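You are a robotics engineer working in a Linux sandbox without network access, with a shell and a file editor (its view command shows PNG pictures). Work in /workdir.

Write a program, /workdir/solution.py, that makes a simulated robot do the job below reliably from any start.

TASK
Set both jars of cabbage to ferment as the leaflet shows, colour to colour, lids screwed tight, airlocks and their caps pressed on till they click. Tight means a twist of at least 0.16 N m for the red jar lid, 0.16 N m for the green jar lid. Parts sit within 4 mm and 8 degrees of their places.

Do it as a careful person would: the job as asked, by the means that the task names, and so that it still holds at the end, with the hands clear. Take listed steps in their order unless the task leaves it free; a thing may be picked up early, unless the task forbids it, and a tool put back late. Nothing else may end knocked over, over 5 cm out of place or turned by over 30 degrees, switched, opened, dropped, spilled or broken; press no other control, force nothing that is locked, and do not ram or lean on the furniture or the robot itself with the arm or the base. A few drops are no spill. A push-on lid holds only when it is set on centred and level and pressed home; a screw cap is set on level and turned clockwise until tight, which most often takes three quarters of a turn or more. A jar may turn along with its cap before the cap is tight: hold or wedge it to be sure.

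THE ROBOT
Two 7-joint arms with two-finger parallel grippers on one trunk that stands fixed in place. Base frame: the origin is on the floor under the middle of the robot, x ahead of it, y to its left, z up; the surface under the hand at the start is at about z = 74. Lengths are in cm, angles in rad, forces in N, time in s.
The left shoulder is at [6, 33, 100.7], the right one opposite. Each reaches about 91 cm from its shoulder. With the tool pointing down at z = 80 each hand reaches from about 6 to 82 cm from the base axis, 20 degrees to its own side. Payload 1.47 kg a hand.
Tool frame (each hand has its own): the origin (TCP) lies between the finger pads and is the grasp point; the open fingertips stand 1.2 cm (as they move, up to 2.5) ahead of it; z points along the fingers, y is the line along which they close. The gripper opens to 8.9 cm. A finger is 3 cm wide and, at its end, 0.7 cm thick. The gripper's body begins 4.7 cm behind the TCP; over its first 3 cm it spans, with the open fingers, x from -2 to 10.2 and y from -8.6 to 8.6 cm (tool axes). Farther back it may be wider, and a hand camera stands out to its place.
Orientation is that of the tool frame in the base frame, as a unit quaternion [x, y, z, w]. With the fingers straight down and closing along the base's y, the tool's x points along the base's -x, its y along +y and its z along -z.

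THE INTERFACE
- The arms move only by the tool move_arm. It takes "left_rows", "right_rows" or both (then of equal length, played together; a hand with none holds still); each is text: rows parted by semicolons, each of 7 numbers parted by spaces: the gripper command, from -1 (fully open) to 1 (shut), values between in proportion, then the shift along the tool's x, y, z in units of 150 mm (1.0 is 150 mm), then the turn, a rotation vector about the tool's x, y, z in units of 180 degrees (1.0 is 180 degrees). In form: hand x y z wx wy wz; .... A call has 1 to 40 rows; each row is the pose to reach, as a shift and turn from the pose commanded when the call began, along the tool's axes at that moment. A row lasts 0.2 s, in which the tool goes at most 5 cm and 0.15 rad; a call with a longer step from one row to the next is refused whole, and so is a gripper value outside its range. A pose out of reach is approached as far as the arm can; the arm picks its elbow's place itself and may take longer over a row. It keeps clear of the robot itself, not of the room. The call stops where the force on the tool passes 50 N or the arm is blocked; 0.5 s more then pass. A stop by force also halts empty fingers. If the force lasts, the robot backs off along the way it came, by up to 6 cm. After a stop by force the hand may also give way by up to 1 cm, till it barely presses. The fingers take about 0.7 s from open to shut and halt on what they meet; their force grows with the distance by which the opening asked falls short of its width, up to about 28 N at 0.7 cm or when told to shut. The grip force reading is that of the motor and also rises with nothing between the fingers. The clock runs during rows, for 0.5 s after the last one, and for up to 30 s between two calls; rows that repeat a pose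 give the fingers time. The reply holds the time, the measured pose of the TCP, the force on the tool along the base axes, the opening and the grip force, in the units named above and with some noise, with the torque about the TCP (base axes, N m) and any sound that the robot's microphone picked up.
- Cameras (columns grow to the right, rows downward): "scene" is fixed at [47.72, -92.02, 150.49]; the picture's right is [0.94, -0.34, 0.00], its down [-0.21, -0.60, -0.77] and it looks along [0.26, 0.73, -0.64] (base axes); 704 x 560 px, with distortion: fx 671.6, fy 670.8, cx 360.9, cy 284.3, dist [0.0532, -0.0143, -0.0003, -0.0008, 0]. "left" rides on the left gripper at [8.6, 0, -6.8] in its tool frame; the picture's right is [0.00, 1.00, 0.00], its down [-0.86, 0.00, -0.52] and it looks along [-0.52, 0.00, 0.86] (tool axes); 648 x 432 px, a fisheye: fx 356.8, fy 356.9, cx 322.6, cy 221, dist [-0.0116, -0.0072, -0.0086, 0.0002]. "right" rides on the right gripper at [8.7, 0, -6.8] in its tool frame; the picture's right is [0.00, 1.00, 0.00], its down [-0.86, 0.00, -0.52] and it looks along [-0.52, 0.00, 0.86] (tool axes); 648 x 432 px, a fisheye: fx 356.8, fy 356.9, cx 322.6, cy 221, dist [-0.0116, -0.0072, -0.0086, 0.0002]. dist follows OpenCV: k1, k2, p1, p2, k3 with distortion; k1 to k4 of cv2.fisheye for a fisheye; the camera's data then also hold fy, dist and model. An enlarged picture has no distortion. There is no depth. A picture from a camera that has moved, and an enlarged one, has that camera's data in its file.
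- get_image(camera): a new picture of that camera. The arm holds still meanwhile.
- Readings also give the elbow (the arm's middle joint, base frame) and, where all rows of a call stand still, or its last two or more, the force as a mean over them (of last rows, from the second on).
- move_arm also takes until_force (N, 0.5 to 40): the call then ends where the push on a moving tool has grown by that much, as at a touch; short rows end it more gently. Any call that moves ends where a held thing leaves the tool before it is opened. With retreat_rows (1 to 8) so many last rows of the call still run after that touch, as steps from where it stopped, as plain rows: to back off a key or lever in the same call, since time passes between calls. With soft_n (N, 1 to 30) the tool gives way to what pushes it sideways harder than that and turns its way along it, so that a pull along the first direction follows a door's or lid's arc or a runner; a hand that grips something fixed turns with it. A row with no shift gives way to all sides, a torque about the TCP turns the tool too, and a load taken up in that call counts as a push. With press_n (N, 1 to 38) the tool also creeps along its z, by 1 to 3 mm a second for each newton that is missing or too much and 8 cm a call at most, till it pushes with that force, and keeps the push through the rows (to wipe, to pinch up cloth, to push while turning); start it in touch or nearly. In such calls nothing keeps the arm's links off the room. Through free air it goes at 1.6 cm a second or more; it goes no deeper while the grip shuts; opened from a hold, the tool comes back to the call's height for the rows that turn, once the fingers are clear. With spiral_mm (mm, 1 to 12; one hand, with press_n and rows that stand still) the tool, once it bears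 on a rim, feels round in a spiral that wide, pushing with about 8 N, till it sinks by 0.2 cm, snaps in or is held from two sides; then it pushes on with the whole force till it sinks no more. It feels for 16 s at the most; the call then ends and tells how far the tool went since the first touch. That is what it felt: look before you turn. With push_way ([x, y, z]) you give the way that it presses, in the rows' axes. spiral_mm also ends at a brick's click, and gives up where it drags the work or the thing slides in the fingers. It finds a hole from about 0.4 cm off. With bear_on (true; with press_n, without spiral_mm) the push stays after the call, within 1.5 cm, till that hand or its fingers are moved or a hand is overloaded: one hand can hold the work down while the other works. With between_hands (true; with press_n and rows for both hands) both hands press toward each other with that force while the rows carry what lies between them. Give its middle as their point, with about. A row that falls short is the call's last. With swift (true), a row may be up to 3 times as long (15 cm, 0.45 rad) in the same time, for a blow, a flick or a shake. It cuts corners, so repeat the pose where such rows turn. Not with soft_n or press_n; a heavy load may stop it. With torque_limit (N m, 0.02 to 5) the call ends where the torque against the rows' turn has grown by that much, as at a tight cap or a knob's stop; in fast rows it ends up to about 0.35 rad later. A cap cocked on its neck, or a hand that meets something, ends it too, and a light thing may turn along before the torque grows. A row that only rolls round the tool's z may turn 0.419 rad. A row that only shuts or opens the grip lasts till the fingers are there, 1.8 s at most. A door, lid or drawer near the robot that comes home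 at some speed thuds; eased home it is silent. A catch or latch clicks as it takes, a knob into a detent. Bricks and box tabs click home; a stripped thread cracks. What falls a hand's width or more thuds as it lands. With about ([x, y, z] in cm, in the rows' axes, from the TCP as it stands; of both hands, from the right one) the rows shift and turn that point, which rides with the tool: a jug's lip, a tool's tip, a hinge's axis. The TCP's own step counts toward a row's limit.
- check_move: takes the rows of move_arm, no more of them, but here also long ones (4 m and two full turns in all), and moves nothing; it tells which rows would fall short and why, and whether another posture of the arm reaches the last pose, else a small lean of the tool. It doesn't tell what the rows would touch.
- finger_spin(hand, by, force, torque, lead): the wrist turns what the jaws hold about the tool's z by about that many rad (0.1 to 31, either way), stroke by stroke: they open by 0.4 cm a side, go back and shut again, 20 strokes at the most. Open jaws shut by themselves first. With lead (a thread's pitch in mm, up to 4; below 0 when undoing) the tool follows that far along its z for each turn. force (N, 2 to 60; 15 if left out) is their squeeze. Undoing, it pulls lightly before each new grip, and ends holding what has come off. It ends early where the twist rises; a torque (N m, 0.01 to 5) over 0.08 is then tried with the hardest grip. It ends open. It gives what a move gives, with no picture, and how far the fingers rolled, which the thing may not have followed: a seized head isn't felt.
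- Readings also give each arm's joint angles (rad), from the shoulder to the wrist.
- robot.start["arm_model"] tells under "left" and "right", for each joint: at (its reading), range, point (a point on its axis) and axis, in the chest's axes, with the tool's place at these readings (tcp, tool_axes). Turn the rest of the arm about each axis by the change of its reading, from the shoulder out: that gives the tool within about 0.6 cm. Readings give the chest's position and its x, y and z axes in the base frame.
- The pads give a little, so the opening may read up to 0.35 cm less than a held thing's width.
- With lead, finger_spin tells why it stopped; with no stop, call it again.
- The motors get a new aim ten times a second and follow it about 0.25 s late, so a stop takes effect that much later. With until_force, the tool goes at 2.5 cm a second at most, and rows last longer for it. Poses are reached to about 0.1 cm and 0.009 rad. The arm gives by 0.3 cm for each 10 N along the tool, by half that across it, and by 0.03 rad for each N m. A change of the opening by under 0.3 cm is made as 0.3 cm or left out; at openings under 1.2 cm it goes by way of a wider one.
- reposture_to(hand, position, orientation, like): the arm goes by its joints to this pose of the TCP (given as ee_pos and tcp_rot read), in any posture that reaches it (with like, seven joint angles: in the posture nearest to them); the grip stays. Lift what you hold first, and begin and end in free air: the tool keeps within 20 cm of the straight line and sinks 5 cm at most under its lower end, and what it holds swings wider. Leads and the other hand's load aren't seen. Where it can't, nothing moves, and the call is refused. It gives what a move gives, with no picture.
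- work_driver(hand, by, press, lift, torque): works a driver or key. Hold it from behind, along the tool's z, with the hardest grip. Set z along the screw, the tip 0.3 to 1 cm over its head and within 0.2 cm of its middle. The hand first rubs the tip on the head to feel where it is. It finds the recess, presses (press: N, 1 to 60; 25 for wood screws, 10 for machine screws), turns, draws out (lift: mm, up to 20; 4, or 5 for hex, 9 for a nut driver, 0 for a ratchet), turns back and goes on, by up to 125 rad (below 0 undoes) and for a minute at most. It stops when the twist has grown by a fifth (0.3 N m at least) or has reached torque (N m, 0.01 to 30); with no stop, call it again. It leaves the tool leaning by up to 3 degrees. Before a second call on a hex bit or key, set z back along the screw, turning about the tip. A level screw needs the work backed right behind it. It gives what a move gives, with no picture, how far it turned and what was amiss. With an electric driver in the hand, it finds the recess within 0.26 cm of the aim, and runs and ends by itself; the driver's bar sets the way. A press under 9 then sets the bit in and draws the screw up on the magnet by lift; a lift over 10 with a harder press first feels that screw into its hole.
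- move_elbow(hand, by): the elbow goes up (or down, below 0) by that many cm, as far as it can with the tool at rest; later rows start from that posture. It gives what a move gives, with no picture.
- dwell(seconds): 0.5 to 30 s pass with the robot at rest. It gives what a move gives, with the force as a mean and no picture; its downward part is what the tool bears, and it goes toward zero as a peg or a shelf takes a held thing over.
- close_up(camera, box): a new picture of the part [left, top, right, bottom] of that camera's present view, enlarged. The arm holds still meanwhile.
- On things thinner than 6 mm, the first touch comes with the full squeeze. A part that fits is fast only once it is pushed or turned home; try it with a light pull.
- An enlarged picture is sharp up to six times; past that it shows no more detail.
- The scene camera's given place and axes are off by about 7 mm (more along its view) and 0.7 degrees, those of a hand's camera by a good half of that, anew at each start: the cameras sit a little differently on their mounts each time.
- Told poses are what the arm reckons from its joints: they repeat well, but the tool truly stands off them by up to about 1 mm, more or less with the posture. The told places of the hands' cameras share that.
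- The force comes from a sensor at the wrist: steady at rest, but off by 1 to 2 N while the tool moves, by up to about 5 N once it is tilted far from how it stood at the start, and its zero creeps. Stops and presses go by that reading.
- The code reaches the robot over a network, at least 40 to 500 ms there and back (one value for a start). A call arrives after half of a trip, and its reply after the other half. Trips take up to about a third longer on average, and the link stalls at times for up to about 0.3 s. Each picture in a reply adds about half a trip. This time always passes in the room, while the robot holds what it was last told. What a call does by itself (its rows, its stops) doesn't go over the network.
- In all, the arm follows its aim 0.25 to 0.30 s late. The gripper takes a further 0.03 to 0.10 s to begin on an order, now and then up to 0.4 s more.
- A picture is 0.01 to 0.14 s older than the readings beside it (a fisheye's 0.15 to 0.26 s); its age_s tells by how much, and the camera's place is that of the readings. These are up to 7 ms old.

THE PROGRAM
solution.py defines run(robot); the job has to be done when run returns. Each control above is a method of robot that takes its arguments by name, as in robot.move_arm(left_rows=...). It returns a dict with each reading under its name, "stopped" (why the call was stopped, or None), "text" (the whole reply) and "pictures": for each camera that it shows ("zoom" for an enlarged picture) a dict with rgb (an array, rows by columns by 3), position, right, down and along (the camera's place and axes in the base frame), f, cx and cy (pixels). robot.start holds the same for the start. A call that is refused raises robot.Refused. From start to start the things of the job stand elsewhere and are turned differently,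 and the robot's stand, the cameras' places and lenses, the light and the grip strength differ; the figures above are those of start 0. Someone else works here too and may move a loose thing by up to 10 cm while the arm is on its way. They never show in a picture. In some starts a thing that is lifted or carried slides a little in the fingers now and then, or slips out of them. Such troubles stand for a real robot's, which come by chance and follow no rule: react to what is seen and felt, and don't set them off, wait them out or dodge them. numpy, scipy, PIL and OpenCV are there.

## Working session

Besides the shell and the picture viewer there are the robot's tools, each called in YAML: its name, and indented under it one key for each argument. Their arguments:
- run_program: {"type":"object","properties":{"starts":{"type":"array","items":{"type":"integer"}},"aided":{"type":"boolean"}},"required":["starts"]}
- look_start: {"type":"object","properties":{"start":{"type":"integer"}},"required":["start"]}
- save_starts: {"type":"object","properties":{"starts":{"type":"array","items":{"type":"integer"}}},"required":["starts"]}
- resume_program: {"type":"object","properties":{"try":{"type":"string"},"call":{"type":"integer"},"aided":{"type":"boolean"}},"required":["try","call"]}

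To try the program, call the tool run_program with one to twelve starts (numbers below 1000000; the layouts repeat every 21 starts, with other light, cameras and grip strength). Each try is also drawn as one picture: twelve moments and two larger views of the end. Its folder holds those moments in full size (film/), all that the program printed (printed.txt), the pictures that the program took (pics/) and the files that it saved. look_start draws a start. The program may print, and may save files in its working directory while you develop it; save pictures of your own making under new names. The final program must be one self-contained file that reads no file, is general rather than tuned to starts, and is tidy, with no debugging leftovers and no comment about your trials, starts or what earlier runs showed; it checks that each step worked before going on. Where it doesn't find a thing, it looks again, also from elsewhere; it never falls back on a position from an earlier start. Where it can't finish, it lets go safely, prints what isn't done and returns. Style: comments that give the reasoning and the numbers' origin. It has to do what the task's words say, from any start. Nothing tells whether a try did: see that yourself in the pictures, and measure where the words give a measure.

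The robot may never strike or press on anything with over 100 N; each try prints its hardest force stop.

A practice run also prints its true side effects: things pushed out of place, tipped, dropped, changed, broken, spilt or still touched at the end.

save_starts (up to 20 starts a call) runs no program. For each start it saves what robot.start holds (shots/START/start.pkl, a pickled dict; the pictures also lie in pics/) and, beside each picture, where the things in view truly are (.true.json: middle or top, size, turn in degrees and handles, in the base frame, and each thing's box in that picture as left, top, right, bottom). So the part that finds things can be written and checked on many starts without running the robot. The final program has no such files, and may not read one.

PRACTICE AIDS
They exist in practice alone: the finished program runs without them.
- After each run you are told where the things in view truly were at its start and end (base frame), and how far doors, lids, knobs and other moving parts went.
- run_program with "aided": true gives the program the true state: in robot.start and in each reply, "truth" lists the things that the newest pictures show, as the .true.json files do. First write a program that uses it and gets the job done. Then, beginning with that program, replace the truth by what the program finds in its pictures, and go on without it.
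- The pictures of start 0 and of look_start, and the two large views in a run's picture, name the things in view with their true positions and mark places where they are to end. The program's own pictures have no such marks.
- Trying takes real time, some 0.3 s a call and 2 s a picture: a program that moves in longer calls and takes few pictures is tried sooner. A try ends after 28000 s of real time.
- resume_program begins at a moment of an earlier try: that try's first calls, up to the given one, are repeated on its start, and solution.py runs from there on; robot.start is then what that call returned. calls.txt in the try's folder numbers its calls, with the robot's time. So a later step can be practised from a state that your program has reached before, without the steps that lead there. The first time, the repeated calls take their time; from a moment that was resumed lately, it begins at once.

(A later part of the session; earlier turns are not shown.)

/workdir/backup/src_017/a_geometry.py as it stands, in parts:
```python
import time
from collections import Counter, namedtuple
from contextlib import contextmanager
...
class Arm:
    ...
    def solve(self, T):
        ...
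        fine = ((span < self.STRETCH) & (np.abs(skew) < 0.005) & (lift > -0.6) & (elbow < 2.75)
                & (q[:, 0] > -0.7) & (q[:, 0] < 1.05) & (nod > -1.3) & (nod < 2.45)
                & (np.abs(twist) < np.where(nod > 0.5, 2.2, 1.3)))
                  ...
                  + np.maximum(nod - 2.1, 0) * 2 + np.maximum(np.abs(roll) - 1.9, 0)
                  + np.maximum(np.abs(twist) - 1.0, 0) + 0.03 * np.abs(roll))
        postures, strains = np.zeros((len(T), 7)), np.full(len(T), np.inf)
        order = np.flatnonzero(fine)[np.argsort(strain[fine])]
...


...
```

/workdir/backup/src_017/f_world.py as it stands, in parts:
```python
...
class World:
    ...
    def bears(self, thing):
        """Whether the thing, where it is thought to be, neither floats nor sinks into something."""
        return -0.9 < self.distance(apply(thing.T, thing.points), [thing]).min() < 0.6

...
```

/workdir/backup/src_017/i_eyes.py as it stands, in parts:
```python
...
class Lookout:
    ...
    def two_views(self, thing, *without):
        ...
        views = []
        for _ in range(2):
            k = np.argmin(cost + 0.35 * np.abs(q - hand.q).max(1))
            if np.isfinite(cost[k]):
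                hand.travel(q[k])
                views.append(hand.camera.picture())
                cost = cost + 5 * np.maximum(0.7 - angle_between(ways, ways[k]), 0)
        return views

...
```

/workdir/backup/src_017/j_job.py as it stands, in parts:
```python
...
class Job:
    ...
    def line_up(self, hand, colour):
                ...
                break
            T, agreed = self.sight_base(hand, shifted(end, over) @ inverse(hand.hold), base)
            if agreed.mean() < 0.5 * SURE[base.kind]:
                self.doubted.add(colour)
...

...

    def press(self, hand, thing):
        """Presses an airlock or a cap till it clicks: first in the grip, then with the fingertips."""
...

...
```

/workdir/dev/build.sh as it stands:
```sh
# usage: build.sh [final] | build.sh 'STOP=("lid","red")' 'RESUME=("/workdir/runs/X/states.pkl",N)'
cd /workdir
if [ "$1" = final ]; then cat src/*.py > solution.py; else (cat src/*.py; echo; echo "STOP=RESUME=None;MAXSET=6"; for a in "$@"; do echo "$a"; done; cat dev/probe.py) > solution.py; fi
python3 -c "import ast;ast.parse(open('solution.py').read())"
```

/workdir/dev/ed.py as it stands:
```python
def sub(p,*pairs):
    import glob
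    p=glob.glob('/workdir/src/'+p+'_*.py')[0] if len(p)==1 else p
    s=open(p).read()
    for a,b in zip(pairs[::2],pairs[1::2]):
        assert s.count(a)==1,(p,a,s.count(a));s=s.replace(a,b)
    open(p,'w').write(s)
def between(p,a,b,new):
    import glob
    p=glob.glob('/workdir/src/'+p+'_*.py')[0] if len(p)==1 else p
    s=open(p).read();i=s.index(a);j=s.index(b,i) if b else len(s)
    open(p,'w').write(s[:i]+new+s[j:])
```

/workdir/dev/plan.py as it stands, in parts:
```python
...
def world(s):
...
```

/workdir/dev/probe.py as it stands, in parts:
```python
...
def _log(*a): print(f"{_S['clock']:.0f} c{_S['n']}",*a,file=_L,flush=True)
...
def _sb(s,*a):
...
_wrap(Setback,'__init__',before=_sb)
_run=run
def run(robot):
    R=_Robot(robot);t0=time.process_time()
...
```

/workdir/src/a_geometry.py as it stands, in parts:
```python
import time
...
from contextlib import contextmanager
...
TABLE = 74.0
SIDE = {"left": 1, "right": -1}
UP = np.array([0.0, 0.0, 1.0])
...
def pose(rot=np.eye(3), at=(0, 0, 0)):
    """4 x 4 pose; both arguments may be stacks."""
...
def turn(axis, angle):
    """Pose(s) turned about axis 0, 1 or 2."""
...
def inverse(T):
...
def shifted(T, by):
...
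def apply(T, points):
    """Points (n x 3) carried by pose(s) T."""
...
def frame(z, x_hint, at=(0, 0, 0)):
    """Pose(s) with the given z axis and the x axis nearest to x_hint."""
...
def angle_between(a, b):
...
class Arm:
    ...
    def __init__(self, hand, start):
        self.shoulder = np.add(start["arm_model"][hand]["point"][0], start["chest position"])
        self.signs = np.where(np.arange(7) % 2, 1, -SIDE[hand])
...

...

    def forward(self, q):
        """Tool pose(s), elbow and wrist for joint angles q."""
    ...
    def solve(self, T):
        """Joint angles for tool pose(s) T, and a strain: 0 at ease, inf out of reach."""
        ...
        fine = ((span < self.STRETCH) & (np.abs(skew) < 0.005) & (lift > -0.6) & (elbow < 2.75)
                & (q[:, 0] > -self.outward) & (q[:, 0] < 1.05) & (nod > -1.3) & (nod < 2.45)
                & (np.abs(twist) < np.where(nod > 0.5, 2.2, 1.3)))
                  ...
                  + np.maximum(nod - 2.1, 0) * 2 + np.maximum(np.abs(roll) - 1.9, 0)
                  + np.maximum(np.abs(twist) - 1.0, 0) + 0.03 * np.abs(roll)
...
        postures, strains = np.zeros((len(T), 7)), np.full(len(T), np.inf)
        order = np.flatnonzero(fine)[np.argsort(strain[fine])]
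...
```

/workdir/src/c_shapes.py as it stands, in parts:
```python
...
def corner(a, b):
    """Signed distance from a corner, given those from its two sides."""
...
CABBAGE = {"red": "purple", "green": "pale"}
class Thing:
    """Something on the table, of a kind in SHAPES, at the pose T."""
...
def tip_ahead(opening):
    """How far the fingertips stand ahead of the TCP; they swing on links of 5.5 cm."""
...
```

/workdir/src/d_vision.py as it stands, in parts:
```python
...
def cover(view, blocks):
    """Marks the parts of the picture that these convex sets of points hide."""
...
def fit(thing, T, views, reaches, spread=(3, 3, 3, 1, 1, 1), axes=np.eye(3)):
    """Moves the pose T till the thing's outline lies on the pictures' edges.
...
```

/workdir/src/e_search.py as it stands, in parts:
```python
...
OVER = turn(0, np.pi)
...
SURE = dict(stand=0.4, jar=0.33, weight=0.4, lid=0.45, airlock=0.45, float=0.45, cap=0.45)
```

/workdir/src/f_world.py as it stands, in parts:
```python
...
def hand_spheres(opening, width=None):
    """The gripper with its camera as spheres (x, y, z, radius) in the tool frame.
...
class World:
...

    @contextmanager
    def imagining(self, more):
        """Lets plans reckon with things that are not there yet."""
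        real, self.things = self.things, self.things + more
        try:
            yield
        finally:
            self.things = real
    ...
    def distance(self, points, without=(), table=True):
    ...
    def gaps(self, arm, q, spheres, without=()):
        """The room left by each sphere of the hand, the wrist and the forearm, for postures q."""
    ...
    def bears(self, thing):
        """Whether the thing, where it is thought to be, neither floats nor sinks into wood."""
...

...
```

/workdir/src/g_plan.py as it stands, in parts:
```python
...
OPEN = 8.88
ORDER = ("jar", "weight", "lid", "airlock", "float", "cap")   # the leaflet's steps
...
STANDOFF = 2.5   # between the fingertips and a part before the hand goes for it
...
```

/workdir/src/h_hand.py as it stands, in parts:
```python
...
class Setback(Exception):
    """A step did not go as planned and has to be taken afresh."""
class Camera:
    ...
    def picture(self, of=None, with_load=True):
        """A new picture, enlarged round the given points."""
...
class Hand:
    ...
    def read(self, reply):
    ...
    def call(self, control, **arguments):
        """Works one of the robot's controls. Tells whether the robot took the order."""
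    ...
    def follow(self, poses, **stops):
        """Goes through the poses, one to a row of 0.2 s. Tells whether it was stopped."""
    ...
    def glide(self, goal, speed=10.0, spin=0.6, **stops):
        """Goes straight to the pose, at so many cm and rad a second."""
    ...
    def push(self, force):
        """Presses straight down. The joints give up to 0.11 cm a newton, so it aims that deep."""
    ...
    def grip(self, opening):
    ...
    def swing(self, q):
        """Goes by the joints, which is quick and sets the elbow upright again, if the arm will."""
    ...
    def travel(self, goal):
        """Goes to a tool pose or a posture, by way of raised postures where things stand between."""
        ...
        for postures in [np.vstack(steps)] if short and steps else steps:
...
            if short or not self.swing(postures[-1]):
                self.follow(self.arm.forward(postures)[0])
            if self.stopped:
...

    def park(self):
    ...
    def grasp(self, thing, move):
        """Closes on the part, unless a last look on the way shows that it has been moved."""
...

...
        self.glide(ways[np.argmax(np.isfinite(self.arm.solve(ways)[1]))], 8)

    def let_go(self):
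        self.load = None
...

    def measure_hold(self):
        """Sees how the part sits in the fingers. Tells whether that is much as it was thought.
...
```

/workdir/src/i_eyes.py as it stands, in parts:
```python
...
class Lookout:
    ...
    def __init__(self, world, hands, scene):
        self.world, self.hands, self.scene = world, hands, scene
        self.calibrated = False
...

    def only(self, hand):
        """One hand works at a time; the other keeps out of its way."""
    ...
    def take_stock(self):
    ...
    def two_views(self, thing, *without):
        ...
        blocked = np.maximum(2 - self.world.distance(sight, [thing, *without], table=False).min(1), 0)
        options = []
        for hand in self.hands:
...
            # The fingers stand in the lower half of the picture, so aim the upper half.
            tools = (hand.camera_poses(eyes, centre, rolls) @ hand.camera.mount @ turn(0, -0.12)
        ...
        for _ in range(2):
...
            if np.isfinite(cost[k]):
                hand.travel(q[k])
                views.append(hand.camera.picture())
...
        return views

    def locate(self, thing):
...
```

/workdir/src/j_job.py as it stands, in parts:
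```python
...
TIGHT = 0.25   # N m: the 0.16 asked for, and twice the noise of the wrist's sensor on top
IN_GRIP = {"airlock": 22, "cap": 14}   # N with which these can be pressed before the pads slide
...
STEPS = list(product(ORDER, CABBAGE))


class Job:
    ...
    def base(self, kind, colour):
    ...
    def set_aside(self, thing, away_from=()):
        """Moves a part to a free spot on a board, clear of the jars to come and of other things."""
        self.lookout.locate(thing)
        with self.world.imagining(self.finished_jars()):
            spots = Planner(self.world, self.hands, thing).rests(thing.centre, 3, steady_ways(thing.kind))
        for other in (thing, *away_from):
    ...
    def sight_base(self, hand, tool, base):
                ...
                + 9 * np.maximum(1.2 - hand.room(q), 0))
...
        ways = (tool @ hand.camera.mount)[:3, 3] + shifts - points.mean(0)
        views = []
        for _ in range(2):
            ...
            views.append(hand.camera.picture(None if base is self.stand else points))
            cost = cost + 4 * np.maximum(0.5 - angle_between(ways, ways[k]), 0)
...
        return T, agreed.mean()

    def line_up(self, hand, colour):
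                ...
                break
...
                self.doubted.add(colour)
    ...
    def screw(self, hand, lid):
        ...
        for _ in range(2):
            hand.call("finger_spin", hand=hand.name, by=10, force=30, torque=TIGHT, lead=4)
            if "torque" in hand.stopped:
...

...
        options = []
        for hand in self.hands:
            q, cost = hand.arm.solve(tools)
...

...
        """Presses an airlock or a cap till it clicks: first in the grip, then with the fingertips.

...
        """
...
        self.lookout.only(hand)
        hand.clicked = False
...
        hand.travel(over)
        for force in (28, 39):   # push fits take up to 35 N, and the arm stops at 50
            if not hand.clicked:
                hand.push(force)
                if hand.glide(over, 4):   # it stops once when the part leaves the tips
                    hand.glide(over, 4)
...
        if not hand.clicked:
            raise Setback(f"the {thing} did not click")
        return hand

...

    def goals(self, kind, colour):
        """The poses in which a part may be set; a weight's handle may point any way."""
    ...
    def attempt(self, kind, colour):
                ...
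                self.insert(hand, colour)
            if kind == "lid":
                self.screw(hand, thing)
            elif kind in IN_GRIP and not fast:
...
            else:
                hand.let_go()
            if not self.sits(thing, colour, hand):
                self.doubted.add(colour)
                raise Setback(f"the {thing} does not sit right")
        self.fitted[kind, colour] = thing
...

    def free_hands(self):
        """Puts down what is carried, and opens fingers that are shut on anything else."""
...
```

View /tmp/a.png

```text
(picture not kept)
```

```bash
cd /workdir; cat > /tmp/e.py <<'E'
exec(open('/workdir/dev/ed.py').read())
sub('a','''        self.signs = np.where(np.arange(7) % 2, 1, -SIDE[hand])
''','''        self.signs = np.where(np.arange(7) % 2, 1, -SIDE[hand])
        # No camera sees the room beside the robot, so the arms swing out no farther than the
        # parts make them. Both elbows' housings stand 13 cm out to the left.
        self.outward = {"left": 0.25, "right": 0.7}[hand]
        self.shunned = []   # postures on the way to which the arm has met something

    def allow(self, point):
        """Lets the arm swing far enough out to work at this point."""
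        x, y, _ = point - self.shoulder
        self.outward = max(self.outward, 0.15 - self.signs[0] * np.arctan2(y, x))
''','(q[:, 0] > -0.7) & (q[:, 0] < 1.05)','(q[:, 0] > -self.outward) & (q[:, 0] < 1.05)',
'''0.03 * np.abs(roll))
''','''0.03 * np.abs(roll)
                  + sum(9 * (np.abs(q - bad).max(1) < 0.3) for bad in self.shunned))
''')
sub('f','''neither floats nor sinks into something."""
        return -0.9 < self.distance(apply(thing.T, thing.points), [thing]).min() < 0.6''','''neither floats nor sinks into wood."""
        points = apply(thing.T, thing.points)
        hollow = [other for other in self.things if other.kind != "board"]
        return self.distance(points, hollow).min() > -0.9 and self.distance(points, [thing]).min() < 0.6''')
sub('h','''            if short or not self.swing(postures[-1]):
                self.follow(self.arm.forward(postures)[0])
            if self.stopped:
                raise Setback(self.stopped)
''','''            start = self.q
            if short or not self.swing(postures[-1]):
                self.follow(self.arm.forward(postures)[0])
            if self.stopped:
                self.arm.shunned.append(postures[-1])
                self.swing(start)
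                raise Setback(f"the {self.name} arm met something")
''')
sub('i','''        self.calibrated = False

''','''        self.calibrated = False
        self.lately = deque(maxlen=6)   # the places last looked at, and from which way

''','''        options = []
        for hand in self.hands:
''','''        options = []
        for hand in self.hands:
            hand.arm.allow(centre)
''','''            k = np.argmin(cost + 0.35 * np.abs(q - hand.q).max(1))
            if np.isfinite(cost[k]):
                hand.travel(q[k])
                views.append(hand.camera.picture())
                cost = cost + 5 * np.maximum(0.7 - angle_between(ways, ways[k]), 0)
''','''            # Glare and what stands in the way spoil one line of sight, so each look takes a new one.
            stale = sum(5 * np.maximum(0.7 - angle_between(ways, way), 0)
                        for place, way in self.lately if np.linalg.norm(place - centre) < 1.5)
            k = np.argmin(cost + stale + 0.35 * np.abs(q - hand.q).max(1))
            if np.isfinite(cost[k]):
                hand.travel(q[k])
                views.append(hand.camera.picture())
                self.lately.append((centre, ways[k]))
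''')
sub('a','from collections import Counter, namedtuple','from collections import Counter, deque, namedtuple')
sub('j','''        ways = (tool @ hand.camera.mount)[:3, 3] + shifts - points.mean(0)
''','''        cost += np.random.uniform(0, 0.3, len(cost))   # so that a second go has other pictures
        ways = (tool @ hand.camera.mount)[:3, 3] + shifts - points.mean(0)
''','''            cost = cost + 4 * np.maximum(0.5 - angle_between(ways, ways[k]), 0)
        return fit(base, base.T, views, (0.8, 0.5, 0.3, 0.2, 0.12), (1, 1, 0.1, 1e-4, 1e-4, 0.2))
''','''            cost = cost + 4 * np.maximum(0.5 - angle_between(ways, ways[k]), 0)
            if base.kind == "jar":
                cover(views[-1], [apply(thing.T, thing.points)
                                  for thing in self.fitted.values() if thing.kind == "weight"])
        T, agreed = fit(base, base.T, views, (0.8, 0.5, 0.3, 0.2, 0.12), (1, 1, 0.1, 1e-4, 1e-4, 0.2))
        T[2, 3] = base.T[2, 3]   # the heights are known better than they are seen
        return T, agreed.mean()
''','''            T, agreed = self.sight_base(hand, shifted(end, over) @ inverse(hand.hold), base)
            if agreed.mean() < 0.5 * SURE[base.kind]:''','''            T, score = self.sight_base(hand, shifted(end, over) @ inverse(hand.hold), base)
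            if score < 0.4 * SURE[base.kind]:''')
between('j','    def press(self, hand, thing):','    def goals(self','''    def tips_over(self, thing, holder):
        """The hand and the tool pose, as upright as may be, for pressing on the part's top."""
        rolls, leans = np.array(list(product(np.arange(24) * np.pi / 12, np.arange(-6, 7) * 0.12))).T
        top = pose(at=thing.T[:3, 3] + UP * (thing.points[:, 2].max() + 0.7))
        lowest = np.c_[-1.5 * np.sign(leans), 0 * leans, np.full_like(leans, tip_ahead(BRIDGE))]
        tools = top @ turn(2, rolls) @ OVER @ turn(1, leans) @ pose(at=-lowest)
        options = []
        for hand in self.hands:
            q, cost = hand.arm.solve(tools)
            room = self.world.gaps(hand.arm, q, hand_spheres(BRIDGE), [thing]).min(1)
            cost += 6 * np.abs(leans) + 20 * np.maximum(0.8 - room, 0) + 1.2 * (hand is not holder)
            cost += 0.3 * np.abs(q - hand.q).max(1)
            options.append((cost.min(), hand, tools[np.argmin(cost)]))
        return min(options, key=lambda option: option[0])[1:]

    def press(self, holder, thing):
        """Presses an airlock or a cap till it clicks: first in the grip, then with the fingertips.

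        Gives the hand that ends up over the part.
        """
        holder.load = None
        if not holder.clicked:
            holder.push(IN_GRIP[thing.kind])
        holder.let_go()
        if holder.clicked:
            return holder
        hand, over = self.tips_over(thing, holder)
        self.lookout.only(hand)
        hand.clicked = False
        hand.grip(BRIDGE)
        hand.travel(over)
        for force in (28, 39):   # push fits take up to 35 N, and the arm stops at 50
            if not hand.clicked:
                hand.push(force)
                if hand.glide(over, 4):   # it stops once when the part leaves the tips
                    hand.glide(over, 4)
        hand.draw_back(OPEN / 2, 1.5)
        if not hand.clicked:
            raise Setback(f"the {thing} did not click")
        return hand

    def sits(self, thing, colour, hand=None):
        """Whether the part is seen on its seat: from where the hand is, or else from other sides."""
        home = frame(UP, thing.T[:3, 0], self.seat(thing.kind, colour)[:3, 3])
        shown = Thing("dome" if thing.kind == "float" else thing.kind, thing.colour, home)
        # A jar is seen less well than the rest, but one that misses its pocket stands 2 cm too high.
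        leeway = np.array([0.7, 0.7, 0.35, 0.1]) * (2 if thing.kind == "jar" else 1)
        for look in range(hand is None, 3):
            views = (self.lookout.two_views(shown, thing) if look
                     else [hand.camera.picture(apply(home, shown.points))])
            T, agreed = fit(shown, home, views, (0.6, 0.4, 0.2, 0.12), (0.3, 0.3, 0.3, 0.03, 0.03, 1))
            away = ((T - home) @ shown.pivot)[:3, 3]
            if (agreed.mean() > 0.75 * SURE[thing.kind]
                    and np.all(np.abs([*away, angle_between(T[:3, 2], UP)]) < leeway)):
                thing.T = frame(UP, T[:3, 0], home[:3, 3] + np.clip(away, -0.25, 0.25) * (1 - UP))
                return True
        return False

''')
sub('j','''STEPS = list(''','''BRIDGE = 2.4   # the opening at which the two fingertips bridge an airlock's mouth
STEPS = list(''','''                self.press(hand, thing)
''','''                hand = self.press(hand, thing)
''','''            if not self.sits(thing, colour, hand):
''','''            if not self.sits(thing, colour, hand):
                self.doubted.add(colour)
''')
between('h','    def let_go(self):','    def measure_hold','''    def draw_back(self, opening, by):
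        """Opens, and draws back a little farther than asked if the arm can."""
        self.grip(opening)
        ways = self.T @ pose(at=np.outer(by + np.array([1.5, 0.2, -1]), -UP))
        self.glide(ways[np.argmax(np.isfinite(self.arm.solve(ways)[1]))], 8)

    def let_go(self):
        self.load = None
        self.draw_back(self.move.opening, self.move.back)

''')
E
python3 /tmp/e.py && bash dev/build.sh && cat dev/plan.py dev/all.sh
```

```text
exec(open('dev/lib.py').read())
class FH:
    def __init__(s,h,st): s.name=h;s.arm=Arm(h,st)
def world(s):
    d=pickle.load(open(f'data/{s}.pkl','rb'));L,cl=pickle.load(open(f'data/{s}.things','rb'));W=World();W.things=[Thing(*l) for l in L];W.clutter=cl
    for t in d['truth']:
        if t['name'] not in NAMES or NAMES[t['name']][0] in FIXTURES: continue
        same=[w for w in W.things if (w.kind,w.colour)==NAMES[t['name']]];c=np.array(t['centre'])
        if min(np.linalg.norm(w.centre-c) for w in same)>.35:
            w=max(same,key=lambda w:min(np.linalg.norm(w.centre-u['centre']) for u in d['truth'] if u['name']==t['name']))
            V,_=load(s);vs=[v for v in V if v.thing and np.linalg.norm(v.thing['centre']-c)<1];th=true_thing(t)
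            w.T=max([fit(th,pose(at=c)@turn(2,k*np.pi/2)@pose(at=-c)@th.T@turn(2,r),vs,(.4,.3,.2),(.05,.05,.05,.001,.001,.3)) for k in range(4) for r in (0,np.pi/4,np.pi/2,-np.pi/4)],key=lambda r:np.sum(r[1]-.3))[0]
    return W,[FH(h,d['start']) for h in SIDE]
if __name__=='__main__':
  for s in map(int,sys.argv[1:]):
    W,hands=world(s);t0=time.time();done={};row=[]
    for kind in ORDER:
        for col in CABBAGE:
            base=W.things[0] if kind=='jar' else done[SEATS[kind].base,col]
            goal=base.T@pose(at=[(POCKET if col=='green' else -POCKET)*(kind=='jar'),0,SEATS[kind].set])
            th=min([w for w in W.things if w.kind==kind and w.colour in(None,col) and w not in done.values()],key=lambda w:np.linalg.norm(w.centre-goal[:3,3]))
            goals=goal@np.array(headings(12 if kind=='weight' else 1));txt=''
            for n in range(4):
                for sk in(0,.3,.6):
                    P=Planner(W,hands,th,sk);m=P.first_move(goals,base)
                    if m: break
                    txt+='~'
                if m is None: txt+='NONE';break
                txt+=f'{m.hand.name[0]}{np.degrees(np.arccos(-m.grasp[2,2])):.0f}/{np.degrees(np.arccos(-m.hold[2,2]))*(-1 if m.hold[2,0]<-.01 else 1):.0f}'+(f'w{m.width}' if m.width>6.5 else '')+(f'[{m.cost:.0f}]' if n==0 and m.cost>6 else '')
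                th.T=m.ends[0]
                if m.final: break
            th.T=goal;done[kind,col]=th
            if len(txt)>9 or '~' in txt: row.append(col[0]+kind[0].upper()+':'+txt)
    print(s,f'{time.time()-t0:.0f}s',*row)
export OMP_NUM_THREADS=1 OPENBLAS_NUM_THREADS=1
(python3 $1 0 1 2 3 4 5 6 7 8 9 >/tmp/o1 2>&1 & python3 $1 10 11 12 13 14 15 16 17 18 19 > /tmp/o2 2>&1; wait); cat /tmp/o1 /tmp/o2
```

```bash
cd /workdir; cat > /tmp/e.py <<'E'
exec(open('/workdir/dev/ed.py').read())
sub('j','''            self.lookout.locate(thing)
        if not on_seat or kind''','''            self.lookout.locate(thing)
            on_seat = away(thing) < 1 and self.sits(thing, colour)
        if not on_seat or kind''')
sub('/workdir/dev/plan.py',"txt=''\n","txt=''\n            for h in hands: h.arm.allow(th.centre)\n",
"                th.T=m.ends[0]\n","""                if m.hand.name=='left':
                    for T in (m.grasp,m.grasp@pose(at=(0,0,-m.back-STANDOFF))):
                        q=m.hand.arm.solve(T)[0];e=m.hand.arm.forward(q)[1];h=-q[0];p=e[:2]+13*np.array([-np.sin(h),np.cos(h)])+np.outer((-4.5,0,4.5),[np.cos(h),np.sin(h)]);ed=W.things[0].T[:2,3]+(-51,67)
                        door=min(door,corner(p[:,0]-ed[0],ed[1]+.17*(p[:,0]-ed[0])-p[:,1]).min())
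                th.T=m.ends[0]
""","done={};row=[]","done={};row=[];door=99","*row)","f'door {door:.1f}',*row)")
E
python3 /tmp/e.py && bash dev/all.sh dev/plan.py
```

```text
0 3s door 10.4 rL:r15/15l0/0 rA:l30/-120[6]l45/45 gA:~r45/90w7.1[8]l30/60
1 2s door 16.8 gL:l15/15r0/0
2 5s door 16.0 rW:r45/45l0/0 gW:r43/60r0/0 gL:l15/15r0/0 gA:r7/90w7.1[6]r15/-75
3 7s door 20.2 rJ:l45/135[7]r45/-45 gJ:l30/30w7.0 rL:l30/30l0/0 gL:l15/15r0/0 gA:r45/135[6]r30/60
4 2s door 11.4 gJ:r30/120[11]r30/60 rL:r5/-30r0/0
5 1s door 13.3
6 2s door 20.9 rL:r15/15l0/0
7 1s door 24.3
8 2s door 18.5 rL:r15/15l0/0 rA:l15/90w7.1[6]l45/45
9 4s door 13.8 rW:r13/45l0/0 gW:l37/15r0/0 rA:l7/90w7.1[6]l45/45
10 3s door 23.7 rA:l30/-120[6]l30/60
11 8s door 6.4 rJ:l15/75w7.0[7]l7/7 gJ:r60/150w7.0[35]r30/-60w7.0r0/0
12 2s door 17.9 gW:r35/30r0/0
13 2s door 2.7 gL:l22/45r0/0
14 2s door 27.6 gJ:r30/120[11]r45/-45
15 8s door 8.6 gJ:r15/105l45/-45 gL:l15/-15r0/0 rA:l30/120[7]l45/45 gA:r38/90w7.1[7]r30/-60
16 7s door 18.2 gJ:r30/-60w7.0[7]r0/0 gL:r15/15r0/0 rA:l15/90w7.1[6]l30/60
17 4s door 16.4 rW:~l13/-45l0/0 rL:r7/-30l0/0 rA:r7/90w7.1[7]l45/45
18 6s door 15.2 gJ:r30/120w7.0[11]r30/60w7.0 rL:r15/15l0/0 gA:r15/90w7.1[6]r30/60
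19 3s door 22.4 gW:r44/-45l0/0 rL:r15/15l0/0 gA:~r14/-75
```

```bash
cd /workdir; cat > /tmp/e.py <<'E'
exec(open('/workdir/dev/ed.py').read())
sub('j','''    def tips_over(self''','''    def unscrew(self, hand, lid):
        """Undoes a lid that has taken hold askew, and leaves it loose on the neck."""
        hand.load = None
        hand.call("finger_spin", hand=hand.name, by=-10, force=45, lead=-PITCH)
        hand.glide(shifted(hand.T, -UP * 0.5), 0.5, until_force=3)
        hand.let_go()
        raise Setback(f"the {lid} was on askew")

    def tips_over(self''','torque=TIGHT, lead=4)','torque=TIGHT, lead=PITCH)',
'''IN_GRIP = {''','''PITCH = 4   # mm that a lid sinks in a turn
IN_GRIP = {''',
'''            if kind == "lid":
                self.screw(hand, thing)
''','''            if kind == "lid" and fast and not on_seat:
                self.unscrew(hand, thing)
            elif kind == "lid":
                self.screw(hand, thing)
''')
between('j','    def free_hands(self):','','''    def free_hand(self, hand):
        """Puts down what is carried, and opens fingers that are shut on anything else."""
        for _ in range(3):
            if hand.load:
                with reporting():
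                    hand.glide(shifted(hand.T, UP * 2), until_force=8)
                    self.put_down(hand)
        with reporting():
            if hand.load:   # as a last resort it goes on whatever is below
                thing, hand.load = hand.load, None
                hand.glide(shifted(hand.T, UP * (TABLE - hand.T[2, 3])), until_force=4)
                thing.T = hand.T @ hand.hold
            if hand.asked == 0:
                hand.let_go()

    def carefully(self, action, *arguments):
        """Does something, and leaves both hands free however it goes."""
        with reporting():
            action(*arguments)
        for hand in self.hands:
            self.free_hand(hand)

    def prepare(self):
        self.lookout.take_stock()
        for thing in self.hemmed_in() if self.stand.T is not None else ():
            self.carefully(self.set_aside, thing)

    def run(self):
        self.carefully(self.prepare)
        goes = Counter()
        while True:
            for colour in sorted(self.doubted):
                self.carefully(self.look_over, colour)
            # Each jar keeps to the leaflet's order; one that is stuck does not hold up the other.
            to_do = [step for step in STEPS if step not in self.fitted]
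            due = [step for k, step in enumerate(to_do)
                   if goes[step] < GOES and all(colour != step[1] for _, colour in to_do[:k])]
            if not due:
                break
            goes[due[0]] += 1
            self.carefully(self.attempt, *due[0])
        self.carefully(self.lookout.only, None)
        if to_do:
            print("Not done: " + ", ".join(f"the {colour} set's {kind}" for kind, colour in to_do) + ".")
        else:
            print("Both jars are set up.")


@contextmanager
def reporting():
    """Prints a setback and goes on. Any other fault counts as one, so that nothing stays in a hand."""
    try:
        yield
    except Exception as setback:
        print(f"Setback: {setback}.")


def run(robot):
    Job(robot).run()
''')
sub('j','''STEPS = list(product(ORDER, CABBAGE))
''','''STEPS = list(product(ORDER, CABBAGE))
GOES = 9   # at each step: up to three stops on the way, and as many setbacks again twice over
''')
sub('/workdir/dev/probe.py','_run=run\n','''@contextmanager
def reporting():
    try: yield
    except Setback as e: print(f"Setback: {e}.")
    except Exception: _log('Error',traceback.format_exc());print(traceback.format_exc()[-400:]);_sb(None,'fault')
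_run=run
''')
E
python3 /tmp/e.py && bash dev/build.sh; grep "STEP lid" runs/017_start30/log.txt
```

```text
365 c181 ==== STEP lid red
439 c208 ==== STEP lid green
```

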